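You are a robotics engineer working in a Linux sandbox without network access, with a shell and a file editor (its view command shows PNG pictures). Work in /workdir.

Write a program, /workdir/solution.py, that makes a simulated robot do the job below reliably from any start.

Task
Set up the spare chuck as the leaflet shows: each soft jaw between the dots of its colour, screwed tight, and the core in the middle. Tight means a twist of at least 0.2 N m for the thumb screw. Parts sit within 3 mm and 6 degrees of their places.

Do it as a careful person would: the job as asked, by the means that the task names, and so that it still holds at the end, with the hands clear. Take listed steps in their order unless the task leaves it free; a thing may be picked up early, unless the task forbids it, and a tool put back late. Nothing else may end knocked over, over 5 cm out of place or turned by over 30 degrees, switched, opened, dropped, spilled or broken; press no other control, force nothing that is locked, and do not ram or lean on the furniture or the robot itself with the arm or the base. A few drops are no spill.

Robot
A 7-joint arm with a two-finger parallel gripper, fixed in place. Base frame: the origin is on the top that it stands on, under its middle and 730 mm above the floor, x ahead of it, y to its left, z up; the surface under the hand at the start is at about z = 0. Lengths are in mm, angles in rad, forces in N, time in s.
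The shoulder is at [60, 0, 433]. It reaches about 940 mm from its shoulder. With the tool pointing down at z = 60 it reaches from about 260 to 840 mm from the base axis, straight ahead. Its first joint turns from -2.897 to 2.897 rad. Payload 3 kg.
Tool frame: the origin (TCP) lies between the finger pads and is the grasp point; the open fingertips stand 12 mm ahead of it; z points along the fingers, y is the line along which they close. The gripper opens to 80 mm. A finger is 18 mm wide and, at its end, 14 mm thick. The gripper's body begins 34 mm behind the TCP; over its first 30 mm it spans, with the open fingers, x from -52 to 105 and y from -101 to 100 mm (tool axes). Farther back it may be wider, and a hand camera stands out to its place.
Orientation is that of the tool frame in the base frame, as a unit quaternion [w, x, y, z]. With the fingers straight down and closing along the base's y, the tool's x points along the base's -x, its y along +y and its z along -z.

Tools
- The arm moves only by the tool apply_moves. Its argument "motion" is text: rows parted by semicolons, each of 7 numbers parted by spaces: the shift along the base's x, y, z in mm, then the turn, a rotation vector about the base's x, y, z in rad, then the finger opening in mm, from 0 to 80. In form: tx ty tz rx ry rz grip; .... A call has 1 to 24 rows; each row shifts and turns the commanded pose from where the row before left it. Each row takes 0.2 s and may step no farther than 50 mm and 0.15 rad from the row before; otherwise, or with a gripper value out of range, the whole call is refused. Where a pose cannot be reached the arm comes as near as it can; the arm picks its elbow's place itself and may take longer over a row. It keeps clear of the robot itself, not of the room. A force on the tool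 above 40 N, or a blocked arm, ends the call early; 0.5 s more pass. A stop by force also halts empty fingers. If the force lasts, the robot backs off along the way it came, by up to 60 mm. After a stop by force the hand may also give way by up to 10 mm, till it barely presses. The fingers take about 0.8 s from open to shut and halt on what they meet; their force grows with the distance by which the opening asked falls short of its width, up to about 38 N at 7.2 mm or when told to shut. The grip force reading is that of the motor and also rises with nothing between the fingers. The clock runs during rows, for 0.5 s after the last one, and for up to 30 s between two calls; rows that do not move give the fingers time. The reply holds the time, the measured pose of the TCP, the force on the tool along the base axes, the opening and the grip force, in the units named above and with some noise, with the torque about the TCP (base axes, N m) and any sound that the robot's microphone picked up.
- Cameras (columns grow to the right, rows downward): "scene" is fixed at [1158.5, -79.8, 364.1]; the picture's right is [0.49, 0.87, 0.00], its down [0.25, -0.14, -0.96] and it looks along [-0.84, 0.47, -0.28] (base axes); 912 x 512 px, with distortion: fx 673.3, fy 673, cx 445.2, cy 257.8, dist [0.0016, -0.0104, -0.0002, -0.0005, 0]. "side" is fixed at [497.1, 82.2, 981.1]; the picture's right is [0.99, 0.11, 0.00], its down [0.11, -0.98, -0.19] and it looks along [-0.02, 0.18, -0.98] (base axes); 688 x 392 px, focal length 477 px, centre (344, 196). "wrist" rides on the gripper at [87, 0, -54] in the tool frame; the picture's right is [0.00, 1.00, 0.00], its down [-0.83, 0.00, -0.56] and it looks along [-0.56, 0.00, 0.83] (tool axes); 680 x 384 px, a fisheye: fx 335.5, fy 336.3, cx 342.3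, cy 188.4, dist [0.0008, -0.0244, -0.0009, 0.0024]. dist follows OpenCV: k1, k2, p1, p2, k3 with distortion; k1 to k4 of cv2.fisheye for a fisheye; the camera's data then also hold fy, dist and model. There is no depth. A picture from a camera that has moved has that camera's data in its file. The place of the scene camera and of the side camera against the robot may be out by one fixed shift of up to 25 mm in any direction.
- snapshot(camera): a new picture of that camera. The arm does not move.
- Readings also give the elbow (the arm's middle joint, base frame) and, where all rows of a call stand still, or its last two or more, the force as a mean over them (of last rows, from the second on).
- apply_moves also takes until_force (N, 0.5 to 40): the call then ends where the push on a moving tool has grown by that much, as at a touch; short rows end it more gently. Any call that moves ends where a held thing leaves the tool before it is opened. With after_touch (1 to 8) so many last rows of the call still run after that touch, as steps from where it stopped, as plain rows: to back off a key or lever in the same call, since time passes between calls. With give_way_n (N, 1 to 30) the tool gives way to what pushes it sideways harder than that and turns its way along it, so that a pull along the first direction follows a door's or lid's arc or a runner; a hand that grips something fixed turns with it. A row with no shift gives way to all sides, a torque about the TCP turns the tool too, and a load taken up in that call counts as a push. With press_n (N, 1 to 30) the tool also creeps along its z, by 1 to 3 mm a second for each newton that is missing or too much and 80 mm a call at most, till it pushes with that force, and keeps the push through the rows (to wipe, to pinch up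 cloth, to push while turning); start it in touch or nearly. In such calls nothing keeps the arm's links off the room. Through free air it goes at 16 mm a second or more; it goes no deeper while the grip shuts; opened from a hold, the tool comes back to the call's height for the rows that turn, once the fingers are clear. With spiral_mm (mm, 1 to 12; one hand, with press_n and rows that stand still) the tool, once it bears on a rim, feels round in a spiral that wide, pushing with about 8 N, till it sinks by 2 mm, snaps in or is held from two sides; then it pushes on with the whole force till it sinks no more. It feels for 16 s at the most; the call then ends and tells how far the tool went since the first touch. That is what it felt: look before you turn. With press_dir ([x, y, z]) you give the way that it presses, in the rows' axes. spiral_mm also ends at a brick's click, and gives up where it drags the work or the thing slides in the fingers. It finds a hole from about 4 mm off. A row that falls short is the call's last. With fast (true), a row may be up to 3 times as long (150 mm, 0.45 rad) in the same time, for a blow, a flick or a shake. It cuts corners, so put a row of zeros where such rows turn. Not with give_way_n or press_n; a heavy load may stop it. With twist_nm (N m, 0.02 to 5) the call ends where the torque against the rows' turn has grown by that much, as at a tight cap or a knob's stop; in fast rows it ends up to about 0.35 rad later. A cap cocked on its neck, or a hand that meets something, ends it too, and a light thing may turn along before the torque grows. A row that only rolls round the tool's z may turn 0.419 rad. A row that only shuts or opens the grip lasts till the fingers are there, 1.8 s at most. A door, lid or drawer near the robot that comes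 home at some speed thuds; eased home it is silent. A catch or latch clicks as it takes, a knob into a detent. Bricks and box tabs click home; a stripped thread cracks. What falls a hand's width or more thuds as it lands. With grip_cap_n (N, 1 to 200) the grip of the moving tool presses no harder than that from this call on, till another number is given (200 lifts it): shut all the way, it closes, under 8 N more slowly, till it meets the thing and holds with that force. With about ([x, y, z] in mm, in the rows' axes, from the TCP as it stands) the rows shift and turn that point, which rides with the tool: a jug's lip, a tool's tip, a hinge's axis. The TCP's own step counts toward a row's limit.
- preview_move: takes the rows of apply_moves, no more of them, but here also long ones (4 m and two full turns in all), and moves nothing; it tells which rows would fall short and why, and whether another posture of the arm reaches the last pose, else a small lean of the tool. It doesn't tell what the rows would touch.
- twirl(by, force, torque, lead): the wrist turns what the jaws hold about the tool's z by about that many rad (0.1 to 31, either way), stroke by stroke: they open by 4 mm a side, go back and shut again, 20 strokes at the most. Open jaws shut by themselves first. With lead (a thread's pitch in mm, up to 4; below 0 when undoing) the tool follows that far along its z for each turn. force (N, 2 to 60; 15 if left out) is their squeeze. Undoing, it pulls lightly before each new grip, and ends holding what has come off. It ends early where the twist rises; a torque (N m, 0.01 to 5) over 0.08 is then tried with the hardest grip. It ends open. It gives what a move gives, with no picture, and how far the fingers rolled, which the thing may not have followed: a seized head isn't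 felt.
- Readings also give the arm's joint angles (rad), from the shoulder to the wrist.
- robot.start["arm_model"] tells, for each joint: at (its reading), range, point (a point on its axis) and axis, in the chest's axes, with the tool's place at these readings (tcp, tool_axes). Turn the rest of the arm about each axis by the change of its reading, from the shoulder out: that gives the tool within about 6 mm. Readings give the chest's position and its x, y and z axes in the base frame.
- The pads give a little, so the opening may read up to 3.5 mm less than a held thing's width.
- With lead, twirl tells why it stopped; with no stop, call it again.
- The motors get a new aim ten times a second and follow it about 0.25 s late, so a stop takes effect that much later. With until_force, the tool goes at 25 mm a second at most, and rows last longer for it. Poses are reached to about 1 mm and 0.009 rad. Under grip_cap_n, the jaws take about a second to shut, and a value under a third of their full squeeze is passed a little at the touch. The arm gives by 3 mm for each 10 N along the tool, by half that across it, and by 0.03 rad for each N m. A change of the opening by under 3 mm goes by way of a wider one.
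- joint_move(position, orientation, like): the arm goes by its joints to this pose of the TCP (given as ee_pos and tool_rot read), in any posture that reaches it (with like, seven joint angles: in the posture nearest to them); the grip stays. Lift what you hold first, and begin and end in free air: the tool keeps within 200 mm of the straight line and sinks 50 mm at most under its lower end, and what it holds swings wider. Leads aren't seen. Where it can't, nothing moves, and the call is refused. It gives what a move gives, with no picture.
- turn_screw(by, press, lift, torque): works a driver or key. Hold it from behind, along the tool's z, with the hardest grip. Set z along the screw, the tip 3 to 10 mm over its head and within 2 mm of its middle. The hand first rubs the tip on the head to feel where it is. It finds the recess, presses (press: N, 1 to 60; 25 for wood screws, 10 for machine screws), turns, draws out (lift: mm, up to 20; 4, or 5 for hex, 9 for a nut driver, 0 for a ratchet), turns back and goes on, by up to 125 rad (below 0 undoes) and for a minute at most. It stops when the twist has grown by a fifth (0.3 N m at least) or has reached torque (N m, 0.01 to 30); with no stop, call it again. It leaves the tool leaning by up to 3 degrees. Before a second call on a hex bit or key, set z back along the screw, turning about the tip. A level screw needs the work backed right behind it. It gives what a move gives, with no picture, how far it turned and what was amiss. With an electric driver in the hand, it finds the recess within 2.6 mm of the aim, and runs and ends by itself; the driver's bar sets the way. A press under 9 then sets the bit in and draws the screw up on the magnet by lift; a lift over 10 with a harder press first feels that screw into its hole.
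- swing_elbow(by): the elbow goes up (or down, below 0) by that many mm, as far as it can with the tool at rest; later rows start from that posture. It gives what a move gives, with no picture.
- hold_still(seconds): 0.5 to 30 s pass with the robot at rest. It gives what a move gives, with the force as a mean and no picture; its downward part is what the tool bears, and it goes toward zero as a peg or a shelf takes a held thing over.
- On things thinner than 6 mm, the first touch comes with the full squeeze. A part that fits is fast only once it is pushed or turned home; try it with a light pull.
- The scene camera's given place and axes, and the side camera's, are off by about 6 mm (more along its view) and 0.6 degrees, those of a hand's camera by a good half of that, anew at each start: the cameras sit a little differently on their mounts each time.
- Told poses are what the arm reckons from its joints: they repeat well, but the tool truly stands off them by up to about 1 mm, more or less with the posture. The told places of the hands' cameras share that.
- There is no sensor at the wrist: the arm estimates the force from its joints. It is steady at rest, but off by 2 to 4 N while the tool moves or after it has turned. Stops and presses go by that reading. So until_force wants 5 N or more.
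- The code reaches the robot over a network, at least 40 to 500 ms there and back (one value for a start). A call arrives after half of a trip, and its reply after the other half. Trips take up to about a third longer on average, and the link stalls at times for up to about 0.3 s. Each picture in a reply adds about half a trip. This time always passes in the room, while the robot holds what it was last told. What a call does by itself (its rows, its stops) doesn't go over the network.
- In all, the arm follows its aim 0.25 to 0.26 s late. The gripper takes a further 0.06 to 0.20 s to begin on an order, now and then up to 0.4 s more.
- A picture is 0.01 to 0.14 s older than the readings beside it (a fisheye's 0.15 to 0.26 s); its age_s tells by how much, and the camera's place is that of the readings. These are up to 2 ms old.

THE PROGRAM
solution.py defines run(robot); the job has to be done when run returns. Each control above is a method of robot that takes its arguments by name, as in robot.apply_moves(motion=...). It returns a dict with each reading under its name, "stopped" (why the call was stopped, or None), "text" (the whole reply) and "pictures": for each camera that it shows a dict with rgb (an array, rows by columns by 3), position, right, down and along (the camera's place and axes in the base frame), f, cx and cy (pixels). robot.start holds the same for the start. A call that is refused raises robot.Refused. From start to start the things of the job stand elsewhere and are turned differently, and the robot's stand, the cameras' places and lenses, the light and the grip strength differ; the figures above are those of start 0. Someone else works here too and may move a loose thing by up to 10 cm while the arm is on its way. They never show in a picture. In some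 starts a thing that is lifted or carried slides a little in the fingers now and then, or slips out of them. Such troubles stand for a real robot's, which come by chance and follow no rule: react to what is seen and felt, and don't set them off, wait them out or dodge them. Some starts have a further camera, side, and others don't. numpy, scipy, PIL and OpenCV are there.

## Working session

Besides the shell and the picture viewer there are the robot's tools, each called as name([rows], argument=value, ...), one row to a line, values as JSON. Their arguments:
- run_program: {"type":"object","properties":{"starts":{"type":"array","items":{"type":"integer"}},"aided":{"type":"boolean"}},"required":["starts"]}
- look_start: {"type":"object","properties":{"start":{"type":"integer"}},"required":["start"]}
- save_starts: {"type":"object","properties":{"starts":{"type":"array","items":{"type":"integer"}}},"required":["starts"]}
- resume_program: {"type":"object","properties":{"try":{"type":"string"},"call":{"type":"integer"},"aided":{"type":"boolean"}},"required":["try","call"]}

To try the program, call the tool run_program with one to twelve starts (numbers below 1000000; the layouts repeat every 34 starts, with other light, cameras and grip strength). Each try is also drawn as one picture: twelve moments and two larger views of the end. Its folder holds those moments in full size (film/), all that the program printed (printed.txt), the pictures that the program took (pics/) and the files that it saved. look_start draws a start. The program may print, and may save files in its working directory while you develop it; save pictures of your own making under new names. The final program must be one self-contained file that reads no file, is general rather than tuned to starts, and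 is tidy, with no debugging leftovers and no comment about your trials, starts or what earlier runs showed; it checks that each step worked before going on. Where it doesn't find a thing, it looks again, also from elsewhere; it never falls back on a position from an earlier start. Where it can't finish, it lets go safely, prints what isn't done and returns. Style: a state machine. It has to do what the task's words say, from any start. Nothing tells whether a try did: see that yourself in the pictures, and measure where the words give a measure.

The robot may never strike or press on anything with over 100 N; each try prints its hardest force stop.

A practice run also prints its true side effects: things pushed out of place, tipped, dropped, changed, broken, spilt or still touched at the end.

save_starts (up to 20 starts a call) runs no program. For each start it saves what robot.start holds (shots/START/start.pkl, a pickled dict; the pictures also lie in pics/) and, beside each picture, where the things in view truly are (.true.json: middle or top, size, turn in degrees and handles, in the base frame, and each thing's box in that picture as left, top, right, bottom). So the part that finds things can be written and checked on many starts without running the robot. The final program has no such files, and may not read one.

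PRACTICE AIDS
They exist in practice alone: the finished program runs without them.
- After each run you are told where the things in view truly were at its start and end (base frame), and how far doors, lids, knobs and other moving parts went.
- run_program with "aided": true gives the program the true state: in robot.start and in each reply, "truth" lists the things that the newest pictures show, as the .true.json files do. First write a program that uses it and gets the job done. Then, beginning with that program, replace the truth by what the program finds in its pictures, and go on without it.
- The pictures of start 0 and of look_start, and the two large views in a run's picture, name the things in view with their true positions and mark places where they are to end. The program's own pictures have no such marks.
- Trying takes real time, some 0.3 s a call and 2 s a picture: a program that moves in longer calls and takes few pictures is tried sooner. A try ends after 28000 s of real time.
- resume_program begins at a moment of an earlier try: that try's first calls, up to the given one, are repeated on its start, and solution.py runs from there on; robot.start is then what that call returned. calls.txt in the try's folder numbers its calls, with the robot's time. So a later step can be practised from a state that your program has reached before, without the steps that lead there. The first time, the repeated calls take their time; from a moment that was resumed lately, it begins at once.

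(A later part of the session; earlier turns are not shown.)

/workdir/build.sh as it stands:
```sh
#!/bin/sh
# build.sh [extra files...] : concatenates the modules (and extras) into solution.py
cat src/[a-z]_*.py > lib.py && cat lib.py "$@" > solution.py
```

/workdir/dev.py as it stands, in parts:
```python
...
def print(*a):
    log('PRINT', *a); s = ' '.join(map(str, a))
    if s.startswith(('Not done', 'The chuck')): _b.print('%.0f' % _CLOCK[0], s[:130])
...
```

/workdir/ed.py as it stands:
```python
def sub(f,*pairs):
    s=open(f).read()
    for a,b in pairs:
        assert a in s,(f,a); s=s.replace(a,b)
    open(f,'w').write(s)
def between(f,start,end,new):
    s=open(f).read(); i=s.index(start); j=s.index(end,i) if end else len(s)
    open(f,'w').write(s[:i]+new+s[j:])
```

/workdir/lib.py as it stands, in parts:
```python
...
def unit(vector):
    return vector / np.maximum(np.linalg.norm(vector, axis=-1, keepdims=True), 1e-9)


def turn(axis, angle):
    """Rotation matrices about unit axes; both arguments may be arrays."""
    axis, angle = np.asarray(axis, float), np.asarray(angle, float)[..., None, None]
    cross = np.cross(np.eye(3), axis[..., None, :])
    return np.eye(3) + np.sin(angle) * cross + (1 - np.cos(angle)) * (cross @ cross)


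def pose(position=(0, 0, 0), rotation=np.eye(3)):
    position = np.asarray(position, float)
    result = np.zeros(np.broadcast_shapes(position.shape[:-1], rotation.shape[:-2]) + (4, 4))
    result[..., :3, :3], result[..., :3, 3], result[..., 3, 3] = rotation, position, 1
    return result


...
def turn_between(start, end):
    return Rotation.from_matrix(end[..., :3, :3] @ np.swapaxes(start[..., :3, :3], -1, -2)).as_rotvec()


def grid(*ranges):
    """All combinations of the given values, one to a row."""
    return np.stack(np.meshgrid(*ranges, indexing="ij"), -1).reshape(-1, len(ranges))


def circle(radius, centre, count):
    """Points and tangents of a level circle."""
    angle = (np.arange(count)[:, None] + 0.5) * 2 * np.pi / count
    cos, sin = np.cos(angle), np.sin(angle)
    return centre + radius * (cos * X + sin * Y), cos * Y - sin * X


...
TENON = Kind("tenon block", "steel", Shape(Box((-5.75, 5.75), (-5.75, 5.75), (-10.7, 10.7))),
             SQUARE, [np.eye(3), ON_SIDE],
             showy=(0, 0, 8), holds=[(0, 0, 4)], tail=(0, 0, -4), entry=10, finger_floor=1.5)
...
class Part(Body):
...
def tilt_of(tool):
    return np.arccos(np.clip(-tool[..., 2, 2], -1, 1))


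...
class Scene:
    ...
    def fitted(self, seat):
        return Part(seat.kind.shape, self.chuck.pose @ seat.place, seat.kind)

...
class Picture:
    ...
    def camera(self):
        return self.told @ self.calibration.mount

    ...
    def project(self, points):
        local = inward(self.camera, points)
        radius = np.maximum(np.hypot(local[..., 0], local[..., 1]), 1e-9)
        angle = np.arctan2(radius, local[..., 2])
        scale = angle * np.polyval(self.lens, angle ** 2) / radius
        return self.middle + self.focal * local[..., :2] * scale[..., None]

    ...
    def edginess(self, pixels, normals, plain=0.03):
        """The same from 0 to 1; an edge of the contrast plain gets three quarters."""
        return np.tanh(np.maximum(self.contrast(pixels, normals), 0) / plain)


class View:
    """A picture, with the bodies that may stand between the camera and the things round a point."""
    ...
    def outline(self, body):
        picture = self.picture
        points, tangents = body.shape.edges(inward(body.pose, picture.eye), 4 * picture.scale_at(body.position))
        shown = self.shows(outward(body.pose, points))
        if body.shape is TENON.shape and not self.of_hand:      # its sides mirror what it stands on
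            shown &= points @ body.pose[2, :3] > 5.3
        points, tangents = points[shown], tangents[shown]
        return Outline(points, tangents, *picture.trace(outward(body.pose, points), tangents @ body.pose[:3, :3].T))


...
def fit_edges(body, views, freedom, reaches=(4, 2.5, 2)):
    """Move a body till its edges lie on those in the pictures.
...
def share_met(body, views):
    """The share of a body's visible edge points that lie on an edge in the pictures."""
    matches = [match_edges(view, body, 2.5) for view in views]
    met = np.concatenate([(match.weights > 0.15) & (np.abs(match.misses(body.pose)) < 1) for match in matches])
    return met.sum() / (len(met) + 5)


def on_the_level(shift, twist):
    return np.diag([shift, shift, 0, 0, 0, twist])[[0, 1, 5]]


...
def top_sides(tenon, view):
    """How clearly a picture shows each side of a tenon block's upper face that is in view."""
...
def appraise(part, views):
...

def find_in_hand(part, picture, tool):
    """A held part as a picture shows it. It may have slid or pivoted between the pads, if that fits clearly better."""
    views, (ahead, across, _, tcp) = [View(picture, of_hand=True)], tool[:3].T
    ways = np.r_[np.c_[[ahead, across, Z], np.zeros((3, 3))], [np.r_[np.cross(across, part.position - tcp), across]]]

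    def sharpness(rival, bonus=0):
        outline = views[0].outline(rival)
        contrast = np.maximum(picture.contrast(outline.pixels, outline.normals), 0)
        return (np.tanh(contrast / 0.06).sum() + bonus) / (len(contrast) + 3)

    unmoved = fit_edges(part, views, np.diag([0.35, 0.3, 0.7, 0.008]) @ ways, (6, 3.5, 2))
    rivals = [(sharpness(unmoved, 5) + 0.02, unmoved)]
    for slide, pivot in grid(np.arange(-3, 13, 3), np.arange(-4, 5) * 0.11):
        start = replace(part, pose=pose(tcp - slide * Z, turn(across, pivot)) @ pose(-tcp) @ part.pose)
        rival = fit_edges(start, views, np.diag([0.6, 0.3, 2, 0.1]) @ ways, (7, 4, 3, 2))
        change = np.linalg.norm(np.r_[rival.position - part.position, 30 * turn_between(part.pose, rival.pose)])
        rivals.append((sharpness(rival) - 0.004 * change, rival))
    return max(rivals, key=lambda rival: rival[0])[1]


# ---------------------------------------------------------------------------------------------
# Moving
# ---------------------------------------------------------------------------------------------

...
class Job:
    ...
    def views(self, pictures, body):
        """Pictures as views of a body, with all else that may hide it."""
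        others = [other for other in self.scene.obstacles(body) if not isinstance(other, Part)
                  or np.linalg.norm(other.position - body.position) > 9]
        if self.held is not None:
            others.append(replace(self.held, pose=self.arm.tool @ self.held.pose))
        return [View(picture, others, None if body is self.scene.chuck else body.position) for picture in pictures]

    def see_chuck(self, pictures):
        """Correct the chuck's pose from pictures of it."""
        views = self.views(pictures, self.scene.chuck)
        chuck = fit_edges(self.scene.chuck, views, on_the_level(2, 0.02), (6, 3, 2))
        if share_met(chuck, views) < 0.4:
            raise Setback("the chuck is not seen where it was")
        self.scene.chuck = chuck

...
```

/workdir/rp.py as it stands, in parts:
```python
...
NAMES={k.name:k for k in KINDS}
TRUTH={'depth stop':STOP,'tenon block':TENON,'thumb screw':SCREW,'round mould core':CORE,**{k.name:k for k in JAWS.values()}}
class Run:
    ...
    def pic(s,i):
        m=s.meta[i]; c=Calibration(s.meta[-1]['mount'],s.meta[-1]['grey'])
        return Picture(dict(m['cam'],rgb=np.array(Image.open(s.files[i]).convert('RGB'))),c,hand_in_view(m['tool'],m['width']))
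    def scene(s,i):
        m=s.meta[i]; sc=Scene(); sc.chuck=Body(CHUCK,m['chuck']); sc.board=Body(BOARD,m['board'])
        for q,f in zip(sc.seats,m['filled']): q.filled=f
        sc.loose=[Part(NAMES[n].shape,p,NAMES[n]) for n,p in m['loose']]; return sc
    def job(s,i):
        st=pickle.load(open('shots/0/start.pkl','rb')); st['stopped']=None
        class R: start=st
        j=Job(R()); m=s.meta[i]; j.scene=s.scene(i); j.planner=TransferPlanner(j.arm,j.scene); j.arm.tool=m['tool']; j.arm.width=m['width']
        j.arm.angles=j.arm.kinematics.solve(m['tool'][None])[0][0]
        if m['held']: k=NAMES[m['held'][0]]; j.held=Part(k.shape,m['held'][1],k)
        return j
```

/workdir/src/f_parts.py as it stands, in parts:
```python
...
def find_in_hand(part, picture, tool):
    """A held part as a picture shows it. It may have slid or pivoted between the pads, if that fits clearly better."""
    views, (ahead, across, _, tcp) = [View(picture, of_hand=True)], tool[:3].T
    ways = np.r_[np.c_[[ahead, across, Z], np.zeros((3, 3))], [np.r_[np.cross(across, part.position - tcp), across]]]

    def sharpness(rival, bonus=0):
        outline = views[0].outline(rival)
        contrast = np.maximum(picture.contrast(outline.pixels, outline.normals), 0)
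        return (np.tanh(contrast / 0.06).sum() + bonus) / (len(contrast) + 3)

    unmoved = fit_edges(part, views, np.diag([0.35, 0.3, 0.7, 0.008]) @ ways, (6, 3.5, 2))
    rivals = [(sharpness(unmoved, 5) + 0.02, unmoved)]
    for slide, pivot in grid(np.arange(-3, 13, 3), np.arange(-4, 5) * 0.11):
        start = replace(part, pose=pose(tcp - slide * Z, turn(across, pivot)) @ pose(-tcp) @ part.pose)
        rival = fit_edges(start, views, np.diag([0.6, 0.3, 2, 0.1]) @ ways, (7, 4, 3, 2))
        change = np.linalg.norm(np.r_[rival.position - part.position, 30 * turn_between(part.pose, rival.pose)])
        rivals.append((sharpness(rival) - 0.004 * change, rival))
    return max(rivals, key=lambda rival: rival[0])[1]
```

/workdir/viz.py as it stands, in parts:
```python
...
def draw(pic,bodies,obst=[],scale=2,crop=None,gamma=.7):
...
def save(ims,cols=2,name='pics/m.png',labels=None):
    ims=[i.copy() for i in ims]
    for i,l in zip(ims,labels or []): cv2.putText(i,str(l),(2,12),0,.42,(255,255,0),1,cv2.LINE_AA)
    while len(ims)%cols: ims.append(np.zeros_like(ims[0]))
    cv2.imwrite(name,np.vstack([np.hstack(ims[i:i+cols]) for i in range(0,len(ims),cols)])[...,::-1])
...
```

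```bash
cd /workdir; export OMP_NUM_THREADS=1 OPENBLAS_NUM_THREADS=1; cat > t19.py <<'E'
from rp import *
import time,sys
def cases(kinds):
    for run in sorted(glob.glob('runs/015_*'))+['runs/014_start10']+sorted(glob.glob('runs/0[2-9]*_start*'))+sorted(glob.glob('runs/01[89]_start*')):
        if not os.path.exists(run+'/meta.pkl'): continue
        r=Run(run); last=None
        for i,m in enumerate(r.meta):
            if m['held'] and m['tag'] in('insert','set_down') and NAMES[m['held'][0]] in kinds and m['truth']:
                k=NAMES[m['held'][0]]; tool=m['tool']
                t=[t for t in m['truth'] if 'size' in t and TRUTH.get(t['name']) is k and np.linalg.norm(np.array(t['centre'])-tool[:3,3])<35]
                if t and r.meta[i-1]['held'] is None: yield r,i,Part(k.shape,tool@m['held'][1],k),tool,t[0]
if __name__=='__main__':
    ims=[];labels=[]
    for r,i,part,tool,t in cases([TENON]):
        p=r.pic(i); f=find_in_hand(part,p,tool); R=tool[:3,:3]
        e0,e1=(part.position-t['centre'])@R,(f.position-t['centre'])@R
        moved=np.linalg.norm(np.r_[f.position-part.position,20*turn_between(part.pose,f.pose)])
        if moved>1.6 or np.linalg.norm(e1)>2.2 or t['tilt']%90>3:
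            print(r.run[9:],i,'pitch %.0f'%np.degrees(tilt_of(tool)),'err0',e0,'err1',e1,'turn %.0f'%(np.degrees(turn_between(part.pose,f.pose))@R[:,1]),'tilt',t['tilt'])
            for b in (part,f):
                im=draw(p,[],scale=2,crop=(p.project(part.position),52)); o=View(p,of_hand=True).outline(b)
                for px in (o.pixels-np.round((p.project(part.position)+.5)*2)/2+.5+52)*2: cv2.circle(im,tuple(px.round().astype(int).tolist()),1,(0,255,0),-1)
                ims.append(im); labels.append(f'{r.run[14:]}:{i}')
    save(ims[:24],6,labels=labels)
E
timeout 500 python t19.py
```

```text
start0 25 pitch 40 err0 [-0.8  -0.11 -0.27] err1 [-4.64  0.06  1.76] turn -6 tilt 90
start0 75 pitch 40 err0 [ 0.31 -0.22  0.17] err1 [-3.24  0.05  2.26] turn -5 tilt 86
start0 104 pitch 45 err0 [-1.58  0.31 -0.45] err1 [-1.06  0.73  0.  ] turn -0 tilt 179
start1 21 pitch 28 err0 [-3.59 -0.7  -2.26] err1 [-5.36 -0.4   2.66] turn 2 tilt 0
start1 26 pitch 0 err0 [ 0.18  0.67 -0.1 ] err1 [-0.73  1.15  0.75] turn -3 tilt 1
start15 30 pitch 45 err0 [ 0.75 -0.24 -0.21] err1 [ 0.63  0.19 -0.17] turn -0 tilt 86
start15 50 pitch 45 err0 [ 0.15 -0.22 -0.1 ] err1 [ 0.14  0.2  -0.13] turn -0 tilt 86
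start15 111 pitch 45 err0 [ 0.02 -0.88  0.  ] err1 [-0.49 -0.49 -0.08] turn -0 tilt 86
start15 116 pitch 40 err0 [-0.9   0.4  -1.27] err1 [-6.05  0.37  2.97] turn -5 tilt 90
start15 126 pitch 45 err0 [-0.31 -0.16 -0.27] err1 [-1.18 -0.42 -0.51] turn -1 tilt 89
start15 141 pitch 45 err0 [-0.27  0.25  0.78] err1 [-2.88  0.48 -0.12] turn -12 tilt 90
start20 30 pitch 28 err0 [-1.97 -1.11 -0.04] err1 [-8.67 -1.25  0.74] turn -23 tilt 1
start26 82 pitch 0 err0 [0.36 0.21 0.2 ] err1 [-0.85 -0.16  0.63] turn -4 tilt 0
start29 18 pitch 55 err0 [ 4.43 -0.34 -4.32] err1 [-6.64 -0.36  0.39] turn -8 tilt 11
start4 31 pitch 50 err0 [-0.11 -0.09  0.33] err1 [-8.29  0.53  3.16] turn -12 tilt 0
start9 18 pitch 40 err0 [-5.42  1.03 -3.79] err1 [-7.48  1.74  4.12] turn 17 tilt 90
start9 23 pitch 45 err0 [-2.19 -0.16 -1.75] err1 [-5.17  1.03  3.27] turn 5 tilt 90
start9 33 pitch 45 err0 [-0.9   0.06 -0.33] err1 [-7.8   1.22  5.48] turn -1 tilt 90
start9 68 pitch 45 err0 [ 0.04  0.64 -0.08] err1 [-7.68  1.43  4.88] turn -8 tilt 90
start9 78 pitch 45 err0 [0.62 0.24 0.03] err1 [-7.49  1.29  5.09] turn -7 tilt 91
start9 83 pitch 45 err0 [0.24 0.72 1.01] err1 [-7.37  1.68  5.73] turn -8 tilt 90
start9 88 pitch 45 err0 [0.66 0.35 0.31] err1 [-8.36  1.25  6.71] turn -7 tilt 90
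start9 113 pitch 45 err0 [ 0.41 -0.19  0.01] err1 [-7.47  0.94  6.31] turn -2 tilt 90
start9 118 pitch 45 err0 [0.98 0.08 0.64] err1 [-6.92  1.08  5.34] turn -7 tilt 90
start9 123 pitch 40 err0 [-0.44 -0.12 -0.43] err1 [-8.78  0.99  5.41] turn -13 tilt 90
start9 128 pitch 40 err0 [ 0.21 -0.24  0.69] err1 [-5.1   0.7   3.83] turn -9 tilt 90
start9 133 pitch 40 err0 [-0.2   0.36 -0.41] err1 [-5.46  1.1   3.46] turn -7 tilt 90
start9 148 pitch 45 err0 [0.08 0.8  0.22] err1 [-7.09  1.8   5.9 ] turn -2 tilt 90
start9 153 pitch 45 err0 [0.1  0.25 0.14] err1 [-6.65  1.21  4.88] turn -2 tilt 89
start9 158 pitch 45 err0 [0.11 0.52 0.49] err1 [-4.13  1.31  0.83] turn -13 tilt 90
```

View /workdir/pics/m.png

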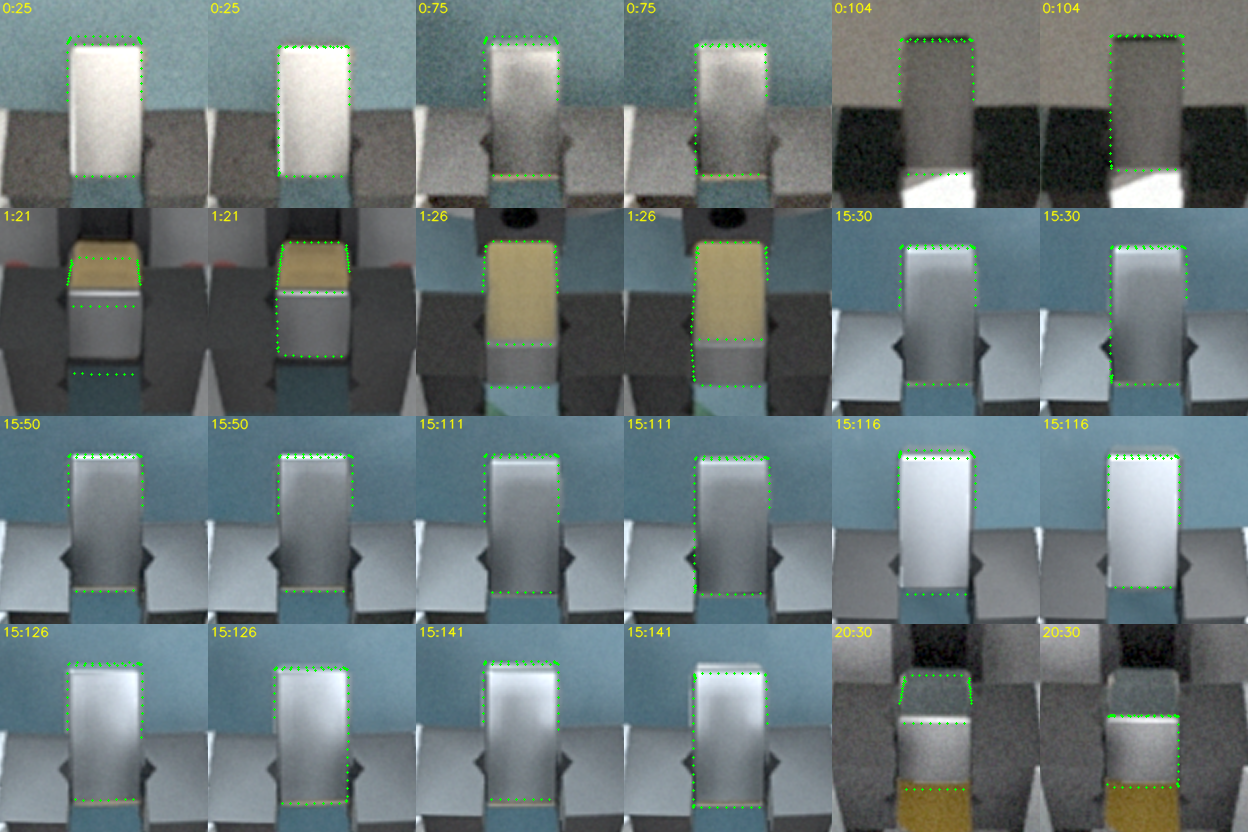

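```bash
cd /workdir; export OMP_NUM_THREADS=1 OPENBLAS_NUM_THREADS=1; python - <<'E'
from ed import *
sub('src/e_pictures.py',('''        if body.shape is TENON.shape and not self.of_hand:      # its sides mirror what it stands on
            shown &= points @ body.pose[2, :3] > 5.3
''','''        if body.shape is TENON.shape and self.of_hand:      # its chamfers make its width a poor guide to its distance
            shown &= np.abs(tangents @ body.pose[:3, :3].T @ picture.camera[:3, 0]) > 0.7
        elif body.shape is TENON.shape:                     # its sides mirror what it stands on
            shown &= points @ body.pose[2, :3] > 5.3
'''))
between('src/f_parts.py','def find_in_hand(',None,'''def find_in_hand(part, picture, tool):
    """A held part as a picture shows it. It may have slid or pivoted between the pads, if that fits clearly better."""
    views, (ahead, across, _, tcp) = [View(picture, of_hand=True)], tool[:3].T
    ways = np.r_[np.c_[[ahead, across, Z], np.zeros((3, 3))], [np.r_[np.cross(across, part.position - tcp), across]]]
    level = LEVEL if part.kind is TENON else 1
    doubt = DOUBT if part.kind is TENON else 0

    def sharpness(rival, bonus=0):
        outline = views[0].outline(rival)
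        return (picture.edginess(outline.pixels, outline.normals, 0.06).sum() + bonus) / (len(outline.points) + 3)

    unmoved = fit_edges(part, views, np.diag([0.35 * level, 0.3, 0.7 * level, 0.008]) @ ways, (6, 3.5, 2))
    rivals = [(sharpness(unmoved, 5) + 0.02, unmoved)]
    for slide, pivot in grid(np.arange(-3, 13, 3), np.arange(-4, 5) * 0.11):
        start = replace(part, pose=pose(tcp - slide * Z, turn(across, pivot)) @ pose(-tcp) @ part.pose)
        rival = fit_edges(start, views, np.diag([0.6 * level, 0.3, 2 * level, 0.1 * level]) @ ways, (7, 4, 3, 2))
        change = np.linalg.norm(np.r_[rival.position - part.position, 30 * turn_between(part.pose, rival.pose)])
        depth = abs((rival.position - part.position) @ unit(part.position - picture.eye))
        rivals.append((sharpness(rival) - 0.004 * change - doubt * depth, rival))
    return max(rivals, key=lambda rival: rival[0])[1]


''')
E
./build.sh; cat > t20.py <<'E'
from t19 import *
import lib
C=[(r.run[14:],i,part,tool,t,r.pic(i)) for r,i,part,tool,t in cases([TENON])]
for lib.LEVEL,lib.DOUBT in eval(sys.argv[1]):
    E=[];out=[]
    for run,i,part,tool,t,p in C:
        f=find_in_hand(part,p,tool); h=np.cross(Z,tool[:3,1]); e0,e1=[np.array([(b.position-t['centre'])@h,(b.position-t['centre'])[2]]) for b in (part,f)]
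        pv=np.degrees(turn_between(part.pose,f.pose))@tool[:3,1]; E.append([*e0,*e1,pv])
        if max(np.abs(e1).max(),np.abs(e0).max())>2.3 or abs(pv)>4: out.append(f'{run}:{i} {e0.round(1)}>{e1.round(1)} pv{pv:.0f}/{t["tilt"]}')
    E=np.array(E); print(lib.LEVEL,lib.DOUBT,len(E),'rms',np.sqrt((E**2).mean(0)),'med',np.median(np.abs(E),0)); print('   ','; '.join(out),flush=True)
E
(timeout 500 python t20.py "[(1,0),(1,.02)]" > o1.txt & timeout 500 python t20.py "[(.4,.02),(.4,0)]" > o2.txt; wait); cat o1.txt o2.txt
```

```text
1 0 96 rms [1.07 0.78 0.99 1.97 2.74] med [0.47 0.29 0.55 0.56 0.27]
    0:40 [-0.6 -0.7]>[-2.3 -6.1] pv-6/90; 1:21 [-4.2  0.3]>[-3.3 -3.9] pv4/0; 15:116 [-1.5  0.4]>[-2.4 -4.4] pv-6/90; 29:18 [-1.   6.1]>[-3.7 -5.9] pv-7/11; 9:18 [-6.6 -0.6]>[ -3.2 -10.9] pv16/90; 9:23 [-2.8 -0.3]>[-0.9 -3.6] pv3/90; 9:118 [1.1 0.2]>[ 0.2 -2.9] pv-2/90; 9:128 [ 0.6 -0.4]>[-2.9 -9.2] pv-17/90
1 0.02 96 rms [1.07 0.78 1.04 0.93 0.87] med [0.47 0.29 0.57 0.53 0.25]
    1:21 [-4.2  0.3]>[-3.3 -3.9] pv4/0; 29:18 [-1.   6.1]>[-2.7  3.6] pv-6/11; 9:18 [-6.6 -0.6]>[-6.6 -0.6] pv-0/90; 9:23 [-2.8 -0.3]>[-0.9 -3.6] pv3/90
0.4 0.02 96 rms [1.07 0.78 1.03 1.3  2.13] med [0.47 0.29 0.51 0.32 0.25]
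    1:21 [-4.2  0.3]>[-2.9 -2.6] pv5/0; 15:116 [-1.5  0.4]>[-2.4 -4.6] pv-5/90; 26:21 [ 1.5 -0.2]>[-0.5  0.2] pv-8/1; 29:18 [-1.   6.1]>[-2.5  6.2] pv-6/11; 9:18 [-6.6 -0.6]>[-6.6 -0.6] pv-0/90; 9:23 [-2.8 -0.3]>[-1.  -4.8] pv10/90; 9:83 [ 0.9 -0.5]>[ 0.2 -4.1] pv-3/90; 9:88 [0.7 0.2]>[ 0.8 -3.8] pv7/90; 9:118 [1.1 0.2]>[-0.6 -4.7] pv-8/90; 9:158 [ 0.4 -0.3]>[-0.9 -0.8] pv-5/90
0.4 0 96 rms [1.07 0.78 1.03 2.32 4.09] med [0.47 0.29 0.53 0.35 0.28]
    1:21 [-4.2  0.3]>[-3.2 -3.6] pv4/0; 15:116 [-1.5  0.4]>[-2.4 -4.6] pv-5/90; 15:136 [-0.5  0.4]>[-3.2 -2.7] pv-14/90; 20:24 [1.1 0.2]>[-0.6 -0.3] pv-9/1; 26:21 [ 1.5 -0.2]>[-0.5  0.2] pv-8/1; 29:18 [-1.   6.1]>[-2.7  3.4] pv-6/11; 9:18 [-6.6 -0.6]>[-3.2 -8.9] pv18/90; 9:23 [-2.8 -0.3]>[-1.4 -7.6] pv8/90; 9:83 [ 0.9 -0.5]>[ 0.2 -4.1] pv-3/90; 9:88 [0.7 0.2]>[-1.6 -8.2] pv-12/90; 9:118 [1.1 0.2]>[-1.7 -8.1] pv-13/90; 9:128 [ 0.6 -0.4]>[-3.1 -9.7] pv-17/90; 9:153 [ 0.2 -0. ]>[-0.8 -5.5] pv-1/89; 9:158 [ 0.4 -0.3]>[-2.8 -5.4] pv-13/90
```

```bash
cd /workdir; python - <<'E'
from ed import *
sub('src/f_parts.py',('''    level = LEVEL if part.kind is TENON else 1
    doubt = DOUBT if part.kind is TENON else 0
''','''    doubt = 0.02 if part.kind is TENON else 0       # of each mm along the line of sight
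'''),('0.35 * level, 0.3, 0.7 * level','0.35, 0.3, 0.7'),('0.6 * level, 0.3, 2 * level, 0.1 * level','0.6, 0.3, 2, 0.1'))
E
awk '$1>=175 && $1<=232' runs/015_start1/log.txt | grep -v "joint_move\|STATE" | cut -c1-150 | head -48; echo;  grep -n "snap 18" -B16 -A22 runs/015_start29/log.txt | grep -v "joint_move\|STATE" | cut -c1-150
```

```text
175     snap 20
178     apply_moves  [377.8 757.   61. ] F [-0.6 -1.2  0.2] Tz -0.16 w 25.2  
180     apply_moves {'until_force': 8} [381.6 770.6  32.1] F [-1.1  1.8  3.4] Tz -0.19 w 25.2  
181     apply_moves  [381.6 770.7  32.2] F [-1.6  2.4  2.1] Tz -0.23 w 10.9  
182     apply_moves  [381.8 771.9  36.6] F [ 0.8  4.4 -0.7] Tz -0.11 w 10.9  
184     apply_moves  [375.  748.1  80.1] F [-0.6  1.   0.8] Tz -0.12 w 10.9  
194     snap 21
194     TRUE in hand tenon block [-2.05  0.7  14.44] tilt 0
194   chuck [291.52 429.98   0.  ] moved [-0.14 -0.26  0.  ] 0.07 met 0.88
194 PRINT the tenon block has slid in the fingers
196   in hand [-5.64  0.   12.18] -> [-7.41  0.3  17.1 ] turn [ 0.   2.4 -0. ]
199     apply_moves {'until_force': 10} [330.1 429.4 102.3] F [ 0.  -1.5  0.7] Tz -0.08 w 10.9  
200     apply_moves  [328.5 429.9  96.6] F [ 1.8 -2.   1.1] Tz -0.15 w 10.9  
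201     apply_moves  [330.3 429.3  96.8] F [-1.4 -1.5  1.2] Tz -0.17 w 10.9  
202     apply_moves  [328.4 429.8  96.5] F [-0.1 -1.   2.5] Tz -0.15 w 10.9  
204     apply_moves {'until_force': 6} [329.  430.5  86.6] F [-0.5  0.  -1.3] Tz 0.12 w 10.9  stopped in row 7: the force on the tool changed by as mu
208     apply_moves {'press_n': 8, 'press_dir': [0, 0, -1], 'spiral_mm': 3.5} [331.1 429.5  77.3] F [ 1.4  0.5 -0.9] Tz 0.1 w 10.9  stopped in row 5: 
208 PRINT insert: the tenon block at red does not go in
209     apply_moves  [330.6 429.3  97.7] F [-0.2  0.3 -1. ] Tz 0.02 w 10.9  
211     apply_moves  [329.7 429.7 129.9] F [-0.4 -1.  -2.1] Tz -0.02 w 10.9  
212     snap 22
212     TRUE in hand tenon block [-1.62  0.2  14.52] tilt 3
212   chuck [291.51 429.8    0.  ] moved [-0.01 -0.18  0.  ] 0.0 met 0.90
212   in hand [-7.41  0.3  17.1 ] -> [-7.32  0.31 17.16] turn [-0.   -0.02  0.  ]
215     apply_moves {'until_force': 10} [327.2 429.2 101.5] F [0.8 1.7 0.5] Tz 0.13 w 10.9  
216     apply_moves  [328.2 429.7  95.8] F [-0.5  0.4 -0.7] Tz 0.05 w 10.9  
217     apply_moves  [327.5 428.9  97.2] F [-0.3  1.8 -0.2] Tz 0.06 w 10.9  
218     apply_moves  [327.8 429.8  96.8] F [-1.1  2.3  0. ] Tz 0.01 w 10.9  
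220     apply_moves {'until_force': 6} [328.8 430.2  86.4] F [ 3.  -1.7 -0.4] Tz -0.06 w 10.9  stopped in row 6: the force on the tool changed by as m
225     apply_moves {'press_n': 8, 'press_dir': [0, 0, -1], 'spiral_mm': 3.5} [331.1 429.4  77.4] F [ 3.9 -1.8  1.4] Tz 0.04 w 10.9  stopped in row 5:
225 PRINT insert: the tenon block at red does not go in
226     apply_moves  [330.4 429.3  97.5] F [ 2.8 -0.4 -0.5] Tz -0.03 w 10.9  
228     apply_moves  [329.7 430.1 129.5] F [ 2.4 -1.   2.2] Tz -0.08 w 10.9  
229     snap 23
229     TRUE in hand tenon block [-1.37  0.13 14.07] tilt 3
229   chuck [291.53 429.79   0.  ] moved [ 0.01 -0.01  0.  ] 0.01 met 0.90
229   in hand [-7.32  0.31 17.16] -> [-7.2   0.24 16.93] turn [ 0.   -0.06  0.  ]
232     apply_moves {'until_force': 10} [331.2 429.3 101.7] F [ 2.2 -2.7 -2.4] Tz 0.0 w 10.9  

72-108   plan tenon block [150.77 207.76  18.7 ] up 1.00 pitch 55 place 55 tenon block at blue rise 2.5 open 22 $5.9 cpu 5.4
74-115     apply_moves  [466.8 289.9 150.5] F [-2.8 -0.8 -3.4] Tz 0.07 w 21.9  
78-123     snap 17
80-125     apply_moves  [174.7 218.2  51.9] F [-1.1 -3.6  3.6] Tz -0.56 w 21.9  
81-127     apply_moves {'until_force': 8} [151.  207.8  32.9] F [ 0.2  2.  -1.3] Tz 0.05 w 21.9  
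82-128     apply_moves  [151.2 207.9  32.9] F [ 1.6  0.7 -0.6] Tz -0.11 w 11.1  
83-129     apply_moves  [150.6 208.1  37.7] F [ 1.4  1.1 -1.5] Tz -0.13 w 11.1  
84-131     apply_moves  [189.1 223.7  66.5] F [-2.2  0.1 -1.2] Tz 0.02 w 11.1  
88:136     snap 18
89-136     TRUE in hand tenon block [-16.04   0.34  12.5 ] tilt 11
90-136   chuck [469.91 289.64   0.  ] moved [0.43 0.05 0.  ] -0.14 met 0.81
91-136 PRINT the tenon block has slid in the fingers
93-138   in hand [-11.61   0.     8.18] -> [-22.68  -0.01  12.89] turn [ 0.   -7.62 -0.  ]
94-140     apply_moves {'until_force': 10} [501.7 270.7 109.2] F [ 1.  -0.8  2.9] Tz 0.26 w 10.8  
95-141     apply_moves  [503.3 270.8 103.6] F [-1.9  1.   1. ] Tz 0.31 w 10.8  
96-142     apply_moves  [503.4 271.  104.8] F [-1.5 -0.8 -0.9] Tz 0.09 w 10.8  
97-143     apply_moves  [502.3 270.7 103.4] F [0.9 1.2 0. ] Tz 0.36 w 10.8  
98-145     apply_moves {'until_force': 6} [503.7 270.4  91.8] F [-1.2 -2.1  0.4] Tz -0.16 w 10.8  stopped in row 7: the force on the tool changed by a
99-153     apply_moves {'press_n': 8, 'press_dir': [0, 0, -1], 'spiral_mm': 3.5} [507.2 270.   86. ] F [-0.3  0.   1.4] Tz 0.06 w 10.8  stopped in row
100-154     apply_moves  [507.2 270.   86. ] F [-0.4 -1.1  0.6] Tz -0.04 w 20.8  
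101-156     apply_moves  [523.1 260.8  95.2] F [-2.2 -1.7 -1.8] Tz -0.39 w 20.8  
102-157     apply_moves  [557.4 240.6 115.8] F [-1.2 -2.1 -1.3] Tz -0.28 w 20.8  
107-165     snap 19
108-165   chuck [469.41 289.34   0.  ] moved [-0.5 -0.3  0. ] -0.03 met 0.80
109-165   seated tenon block at blue () ('q0.77 s24', array([0.13, 0.12, 0.  ]))
110-165 PRINT tenon block at blue: in place
```

```bash
cd /workdir; grep -h "spiral" runs/01[1-5]*/log.txt | sed 's/.*w [0-9.]* //' | sed 's/[0-9.]\+/N/g' | sort | uniq -c; grep -l spiral runs/*/printed.txt | head; grep -h -i "sank\|two sides\|felt round" runs/*/printed.txt | sed 's/[0-9.]\+/N/g' | cut -c1-330 | sort | uniq -c | head; echo; for r in 0 1 4 9 13 15 16 20 22 26 29 33; do grep -B1 spiral runs/015_start$r/log.txt | grep -v "^--" | awk -v r=$r '{match($0,/\[ *-?[0-9.]+ +-?[0-9.]+ +-?[0-9.]+ *\] F/); s=substr($0,RSTART,RLENGTH-2); if(NR%2)a=s; else print r,$1,a,s}'; done
```

```text
      6  
     13  stopped in row N: it sank and bears again, or is held from two sides; the commanded pose is now the measured o
runs/005_start0/printed.txt
      1 spiral N [N N  N] F [N, N, N] T [-N, N, N] w N N {'stopped': 'stopped in row N: it sank and bears again, or is held from two sides; the commanded pose is now the measured one', 'mean force': [-N, -N, N], 'the tool went since the first touch': [-N, -N, -N], 'stopped in row N': 'it sank and bears again, or is held from two sides; 

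1 208 [329.  430.5  86.6] [331.1 429.5  77.3]
1 225 [328.8 430.2  86.4] [331.1 429.4  77.4]
1 288 [271.9 398.   85. ] [272.6 396.8  76.2]
4 356 [429.1 266.2  90.1] [428.4 264.6  88. ]
4 382 [427.  265.4  88.2] [429.  266.9  88. ]
4 408 [429.8 266.8  88.3] [426.8 265.4  87.9]
4 505 [429.4 266.9  82.1] [427.6 274.   77. ]
13 155 [501.8 271.7  83. ] [501.7 271.2  75.8]
13 253 [437.7 270.8  85.5] [439.6 272.1  76.8]
20 206 [614.1 164.5  83. ] [612.8 164.2  76.2]
20 295 [541.5 172.2  85. ] [546.9 175.9  79.2]
20 330 [530.2 166.6  93. ] [530.7 166.6  77.8]
22 125 [602.5  71.5  84.7] [601.8  71.4  76.4]
22 242 [570.7 126.3  80.3] [569.8 126.8  77. ]
29 153 [503.7 270.4  91.8] [507.2 270.   86. ]
33 124 [602.9 171.3  84.7] [601.9 171.   76.2]
```

```bash
cd /workdir; for r in 9 15 0; do echo == $r; grep "plan \|PRINT" runs/015_start$r/log.txt | sed 's/PRINT //; s/cpu.*//; s/  */ /g' | cut -c1-128 | head -24; done
```

```text
== 9
60 plan depth stop [560.98 446.63 28. ] up 1.00 pitch 0 place 0 depth stop rise 4.0 open 36 $1.0 
105 depth stop: in place
105 plan tenon block [230.88 140.99 5.75] up 0.00 pitch 40 place 50 tenon block at blue rise 5.0 open 27 $8.7 
128 insert: joint_move was refused: it found no way there; nothing moved
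134 the tenon block has slid in the fingers
160 plan tenon block [343.19 212.34 13.75] up 0.00 pitch 45 place 45 tenon block at blue rise 5.0 open 25 $7.6 
188 insert: joint_move was refused: it found no way there; nothing moved
194 the tenon block has slid in the fingers
220 plan tenon block [344.7 215.02 13.75] up 0.00 pitch 45 place 45 tenon block at red rise 5.0 open 22 $7.7 
245 insert: joint_move was refused: it found no way there; nothing moved
274 plan tenon block [346.22 211.72 13.75] up 0.00 pitch 45 place 45 tenon block at red rise 5.0 open 22 $7.7 
302 insert: joint_move was refused: it found no way there; nothing moved
308 the tenon block has slid in the fingers
333 plan tenon block [345.82 212.66 13.75] up 0.00 pitch 45 place 45 tenon block at red rise 5.0 open 22 $7.6 
358 insert: joint_move was refused: it found no way there; nothing moved
388 plan tenon block [346.23 211.55 13.75] up 0.00 pitch 45 place 45 tenon block at red rise 5.0 open 22 $7.7 
416 insert: joint_move was refused: it found no way there; nothing moved
445 plan tenon block [345.67 210.97 13.75] up 0.00 pitch 45 place 45 tenon block at red rise 5.0 open 22 $7.7 
469 insert: joint_move was refused: it found no way there; nothing moved
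498 plan tenon block [345.86 212.11 13.75] up 0.00 pitch 45 place 45 tenon block at red rise 5.0 open 22 $7.7 
522 insert: joint_move was refused: it found no way there; nothing moved
551 plan tenon block [345.68 211.68 13.75] up 0.00 pitch 45 place 45 tenon block at red rise 5.0 open 22 $7.7 
578 insert: joint_move was refused: it found no way there; nothing moved
607 plan tenon block [346.68 211.04 13.75] up 0.00 pitch 45 place 45 tenon block at red rise 5.0 open 22 $7.7 
== 15
50 plan depth stop [590.1 412.46 28. ] up 1.00 pitch 0 place 0 depth stop rise 4.0 open 36 $1.0 
76 pick: lifting was stopped: stopped in row 5: the held thing left the tool; the commanded pose is now the measured one
104 plan depth stop [590.69 412.69 28. ] up 1.00 pitch 0 place 0 depth stop rise 4.0 open 36 $1.0 
139 depth stop: in place
139 plan tenon block [320.08 137.95 5.75] up 0.00 pitch 40 place 50 tenon block at blue rise 5.0 open 22 $6.6 
157 insert: joint_move was refused: it found no way there; nothing moved
184 plan tenon block [294.01 211.19 13.75] up 0.00 pitch 45 place 45 tenon block at blue rise 5.0 open 22 $6.8 
206 insert: joint_move was refused: it found no way there; nothing moved
232 plan tenon block [294.54 212.83 13.75] up 0.00 pitch 45 place 45 tenon block at blue rise 5.0 open 22 $6.6 
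255 insert: joint_move was refused: it found no way there; nothing moved
281 plan tenon block [294.9 211.61 13.75] up 0.00 pitch 45 place 45 tenon block at blue rise 5.0 open 22 $6.6 
302 insert: joint_move was refused: it found no way there; nothing moved
328 plan tenon block [295.14 212.05 13.75] up 0.00 pitch 45 place 45 tenon block at blue rise 5.0 open 22 $6.6 
350 insert: joint_move was refused: it found no way there; nothing moved
376 plan tenon block [294.32 211.24 13.75] up 0.00 pitch 45 place 45 tenon block at blue rise 5.0 open 22 $6.6 
398 insert: joint_move was refused: it found no way there; nothing moved
424 plan tenon block [294.41 210.88 13.75] up 0.00 pitch 45 place 45 tenon block at blue rise 5.0 open 22 $6.6 
446 insert: joint_move was refused: it found no way there; nothing moved
473 plan tenon block [ 74.47 222.63 18.7 ] up 1.00 pitch 55 place 55 tenon block at blue rise 2.5 open 27 $7.9 
496 pick: the fingers are 15 mm apart, not on the tenon block
527 plan tenon block [405.47 182.2 13.75] up 0.00 pitch 0 place 0 None rise 0.0 open 32 $2.3 
546 approach: the tenon block is not seen where it was
560 plan tenon block [340.07 186.22 13.75] up 0.00 pitch 40 place 50 tenon block at blue rise 5.0 open 22 $7.3 
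573 approach: the tenon block is not seen where it was
== 0
52 plan depth stop [714.28 424.4 28. ] up 1.00 pitch -10 place 10 depth stop rise 4.0 open 36 $1.3 
96 depth stop: in place
96 plan tenon block [294.11 138.76 5.75] up 0.00 pitch 40 place 50 tenon block at blue rise 5.0 open 22 $6.9 
110 pick: the fingers are 0 mm apart, not on the tenon block
142 plan tenon block [272.94 63.53 5.75] up 0.00 pitch 40 place 50 tenon block at blue rise 5.0 open 22 $7.0 
159 insert: joint_move was refused: it found no way there; nothing moved
165 the tenon block has slid in the fingers
184 plan tenon block [306.1 235.61 13.75] up 0.00 pitch 35 place 55 tenon block at blue rise 5.0 open 22 $7.9 
203 insert: joint_move was refused: it found no way there; nothing moved
231 plan tenon block [293.99 236.08 13.75] up 0.00 pitch 40 place 50 tenon block at blue rise 5.0 open 22 $6.7 
252 insert: joint_move was refused: it found no way there; nothing moved
278 plan tenon block [294.31 236.47 13.75] up 0.00 pitch 40 place 50 tenon block at blue rise 5.0 open 22 $6.7 
300 insert: joint_move was refused: it found no way there; nothing moved
326 plan tenon block [293.95 236.17 13.75] up 0.00 pitch 40 place 50 tenon block at blue rise 5.0 open 22 $6.7 
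348 insert: joint_move was refused: it found no way there; nothing moved
373 plan tenon block [294.05 236.32 13.75] up 0.00 pitch 40 place 50 tenon block at blue rise 5.0 open 22 $6.7 
393 insert: joint_move was refused: it found no way there; nothing moved
418 plan tenon block [294.85 236.72 13.75] up 0.00 pitch 40 place 50 tenon block at blue rise 5.0 open 22 $6.7 
439 insert: joint_move was refused: it found no way there; nothing moved
464 plan tenon block [294.27 236.54 13.75] up 0.00 pitch 40 place 50 tenon block at blue rise 5.0 open 22 $6.8 
486 insert: joint_move was refused: it found no way there; nothing moved
511 plan tenon block [294.52 236.78 13.75] up 0.00 pitch 40 place 50 tenon block at blue rise 5.0 open 22 $6.8 
533 insert: joint_move was refused: it found no way there; nothing moved
560 plan tenon block [294.67 235.97 13.75] up 0.00 pitch 40 place 50 tenon block at blue rise 5.0 open 22 $6.8 
```

```bash
cd /workdir; export OMP_NUM_THREADS=1 OPENBLAS_NUM_THREADS=1; ./build.sh; cat > t21.py <<'E'
from rp import *
for run in ('20','0','22','26'):
    r=Run('015_start'+run); out=[]
    for i,m in enumerate(r.meta):
        if m['tag']=='insert':
            j=r.job(i); v=j.views([r.pic(i)],j.scene.chuck); c=fit_edges(j.scene.chuck,v,on_the_level(2,.02),(6,3,2))
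            out.append('%d:p%.0f n%d m%.2f'%(i,np.degrees(np.arcsin(m['tool'][2,0])),len(v[0].outline(c).points),share_met(c,v)))
    print(run,*out)
Q=[]
for run in sorted(glob.glob('runs/015*')):
    r=Run(run)
    for i,m in enumerate(r.meta):
        if m['tag']=='check_seat' and 'tenon' in m['seat']:
            j=r.job(i); seat=next(s for s in j.scene.seats if s.name==m['seat']); seat.filled=True; p=[r.pic(i)]; j.see_chuck(p)
            e=j.scene.fitted(seat); v=j.views(p,e); part=fit_edges(e,v,np.diag([1, 1, 0.7, 0.01, 0.01, 0.03])); s=appraise(part,v)
            ok=any(t['name']=='tenon block' and np.linalg.norm(e.position-t['centre'])<3 for t in m['truth'])
            Q.append((round(s.quality,2),ok,run[14:],i,np.round(top_sides(part,v[0]),2)))
for q in sorted(Q,key=lambda q:q[0])[:10]: print(*q)
E
timeout 500 python t21.py
```

```text
20 15:p-40 n484 m0.58 18:p-50 n426 m0.38 24:p-45 n485 m0.46 27:p0 n477 m0.89 30:p28 n244 m0.88 33:p-0 n328 m0.70 36:p0 n290 m0.85 39:p-0 n186 m0.87 42:p0 n253 m0.74 49:p0 n256 m0.69 65:p66 n154 m0.80 72:p20 n131 m0.63
0 15:p-10 n563 m0.71 104:p-45 n425 m0.61 111:p-0 n497 m0.82
22 15:p-0 n589 m0.80 18:p0 n471 m0.74 28:p0 n465 m0.71 31:p20 n468 m0.78 34:p20 n344 m0.82 37:p0 n299 m0.81 40:p10 n261 m0.61 43:p-48 n43 m0.65 44:p-48 n43 m0.75 45:p-48 n39 m0.73
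26 15:p28 n421 m0.88 18:p0 n470 m0.74 82:p0 n416 m0.69 99:p-10 n365 m0.73 107:p-0 n405 m0.80 110:p0 n309 m0.82 113:p-0 n205 m0.86 116:p10 n210 m0.78 127:p0 n140 m0.83 134:p0 n208 m0.82 141:p10 n173 m0.83
0.16 False 4 32 [0.02 0.92 0.   0.94]
0.35 False 20 31 [1.   0.05 0.99 1.  ]
0.47 False 4 33 [0.32 1.   0.89 0.83]
0.67 True 1 24 [0.99 0.65 1.   1.  ]
0.75 True 26 100 [0.88 0.95 1.   1.  ]
0.76 True 16 22 [0.91 1.   1.   0.83]
0.78 True 4 29 [0.93 1.   1.   1.  ]
0.81 True 13 22 [1.   0.99 1.   1.  ]
0.82 True 0 112 [0.99 1.   1.   0.99]
0.84 True 20 28 [0.96 1.   1.   1.  ]
```

```bash
cd /workdir; export OMP_NUM_THREADS=1 OPENBLAS_NUM_THREADS=1; for k in "depth stop" "soft jaw" "core"; do echo $k $(grep -h "seated.*$k" runs/015*/log.txt | grep -o "'q0\.[0-9]*\|None" | tr -d "'q" | sort | head -12); done; awk '$1>=280 && $1<=335' runs/015_start20/log.txt | grep -v "joint_move\|STATE" | cut -c1-150 | head -34; python - <<'E'
from rp import *
r=Run('015_start20'); ims=[]
for i in (30,31,32,33):
    print(i,r.meta[i]['tag'],[(t['centre'],t['tilt']) for t in r.meta[i]['truth'] if t['name']=='tenon block'])
j=r.job(31); seat=next(s for s in j.scene.seats if s.name==r.meta[31]['seat']); e=j.scene.fitted(seat); print(e.position)
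for i in (29,30,31,32):
    p=r.pic(i); ims.append(draw(p,[e] if i>30 else [],scale=3,crop=(p.project(e.position if i>30 else r.meta[i]['tool'][:3,3]+(r.meta[i]['tool'][:3,2]*(70 if i==29 else 10))),50)))
save(ims,4)
E
```

```text
depth stop 0.72 0.75 0.77 0.78 0.78 0.79 0.79 0.80 0.82 0.83 0.84 0.84
soft jaw 0.49 0.64 0.65 0.81 0.82 0.82 0.82 0.82 0.83 0.84 0.84 0.85
core 0.71 0.73 0.73 0.74 0.75 0.75 0.76 0.76 0.77 0.77
295     apply_moves {'press_n': 8, 'press_dir': [0, 0, -1], 'spiral_mm': 3.5} [546.9 175.9  79.2] F [-8.1  1.2  8.4] Tz -0.04 w 11.1  
296     apply_moves  [546.9 175.8  79.3] F [-0.3 -1.3 -0.5] Tz -0.11 w 20.1  
297     apply_moves  [562.2 182.1  90.1] F [-0.2  0.4 -0.4] Tz -0.05 w 20.1  
298     apply_moves  [591.9 200.7 117.6] F [-1.2 -0.3  0.6] Tz -0.07 w 20.1  
302     snap 31
302   chuck [571.03 189.05   0.  ] moved [ 0.14 -0.08  0.  ] 0.08 met 0.70
302   seated tenon block at yellow () ('q0.66 s18', array([ 0.37, -0.18,  0.06]))
302 PRINT tenon block at yellow: in place
302   plan yellow soft jaw [259.41 264.99  19.75] up 1.00 pitch 0 place 0 yellow soft jaw rise 0 open 36 $1.2 cpu 0.7
305     apply_moves  [541.  171.6 152.4] F [ 2.5  1.3 -1.1] Tz -0.06 w 36.3  
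308     snap 32
310     apply_moves  [261.5 264.3  54.5] F [ 1.2  1.5 -0.6] Tz -0.09 w 36.3  
312     apply_moves {'until_force': 8} [261.7 265.   23.6] F [ 0.2  1.4 -0.9] Tz 0.14 w 36.3  
313     apply_moves  [261.8 265.   23.8] F [ 0.3  0.4 -1.1] Tz 0.05 w 25.8  
314     apply_moves  [262.2 264.9  26. ] F [ 0.1 -0.9 -0.9] Tz -0.06 w 25.8  
315     apply_moves  [261.  265.   77.5] F [ 0.3  1.1 -0.7] Tz 0.01 w 25.8  
320     snap 33
320     TRUE in hand yellow soft jaw [3.74 0.55 3.99] tilt 0
320   chuck [570.91 189.34   0.  ] moved [-0.12  0.29  0.  ] -0.02 met 0.70
320   in hand [1.8  0.   3.84] -> [1.99 0.08 3.92] turn [-0.    0.06 -0.  ]
323     apply_moves {'until_force': 10} [530.4 166.   99.8] F [-3.7  0.5 -2.8] Tz 0.04 w 25.8  
323     apply_moves  [530.5 166.5  94.7] F [-2.4  0.9 -0.4] Tz 0.06 w 25.8  
324     apply_moves  [530.3 164.5  95.2] F [-2.3  0.7 -2.1] Tz 0.02 w 25.8  
325     apply_moves  [530.1 166.3  94.8] F [-1.9  1.6 -1.8] Tz 0.0 w 25.8  
326     apply_moves {'until_force': 6} [530.2 166.6  93. ] F [0.2 0.6 1.2] Tz 0.02 w 25.8  stopped in row 4: the force on the tool changed by as much 
330     apply_moves {'press_n': 8, 'press_dir': [0, 0, -1], 'spiral_mm': 3.5} [530.7 166.6  77.8] F [ 1.6 -0.9 -0.5] Tz 0.09 w 25.8  stopped in row 5:
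332     apply_moves  [530.7 166.6  77.7] F [ 1.6 -1.  -0.8] Tz 0.08 w 34.8  
333     apply_moves  [530.5 166.5  97.8] F [ 1.1 -0.2 -1.4] Tz -0.07 w 34.8  
334     apply_moves  [530.3 166.3 143.2] F [ 0.7 -0.8 -0.5] Tz 0.01 w 34.8  
30 insert [([570.0, 227.0, 63.0], 0), ([537.0, 171.0, 111.0], 1), ([602.0, 172.0, 63.0], 0)]
31 check_seat [([570.0, 227.0, 63.0], 0), ([540.0, 173.0, 68.0], 20), ([602.0, 172.0, 63.0], 0)]
32 approach [([570.0, 227.0, 63.0], 0), ([540.0, 173.0, 68.0], 20), ([602.0, 172.0, 63.0], 0)]
33 insert [([570.0, 227.0, 63.0], 0), ([540.0, 173.0, 68.0], 20), ([602.0, 172.0, 63.0], 0)]
[538.86 170.63  63.  ]
```

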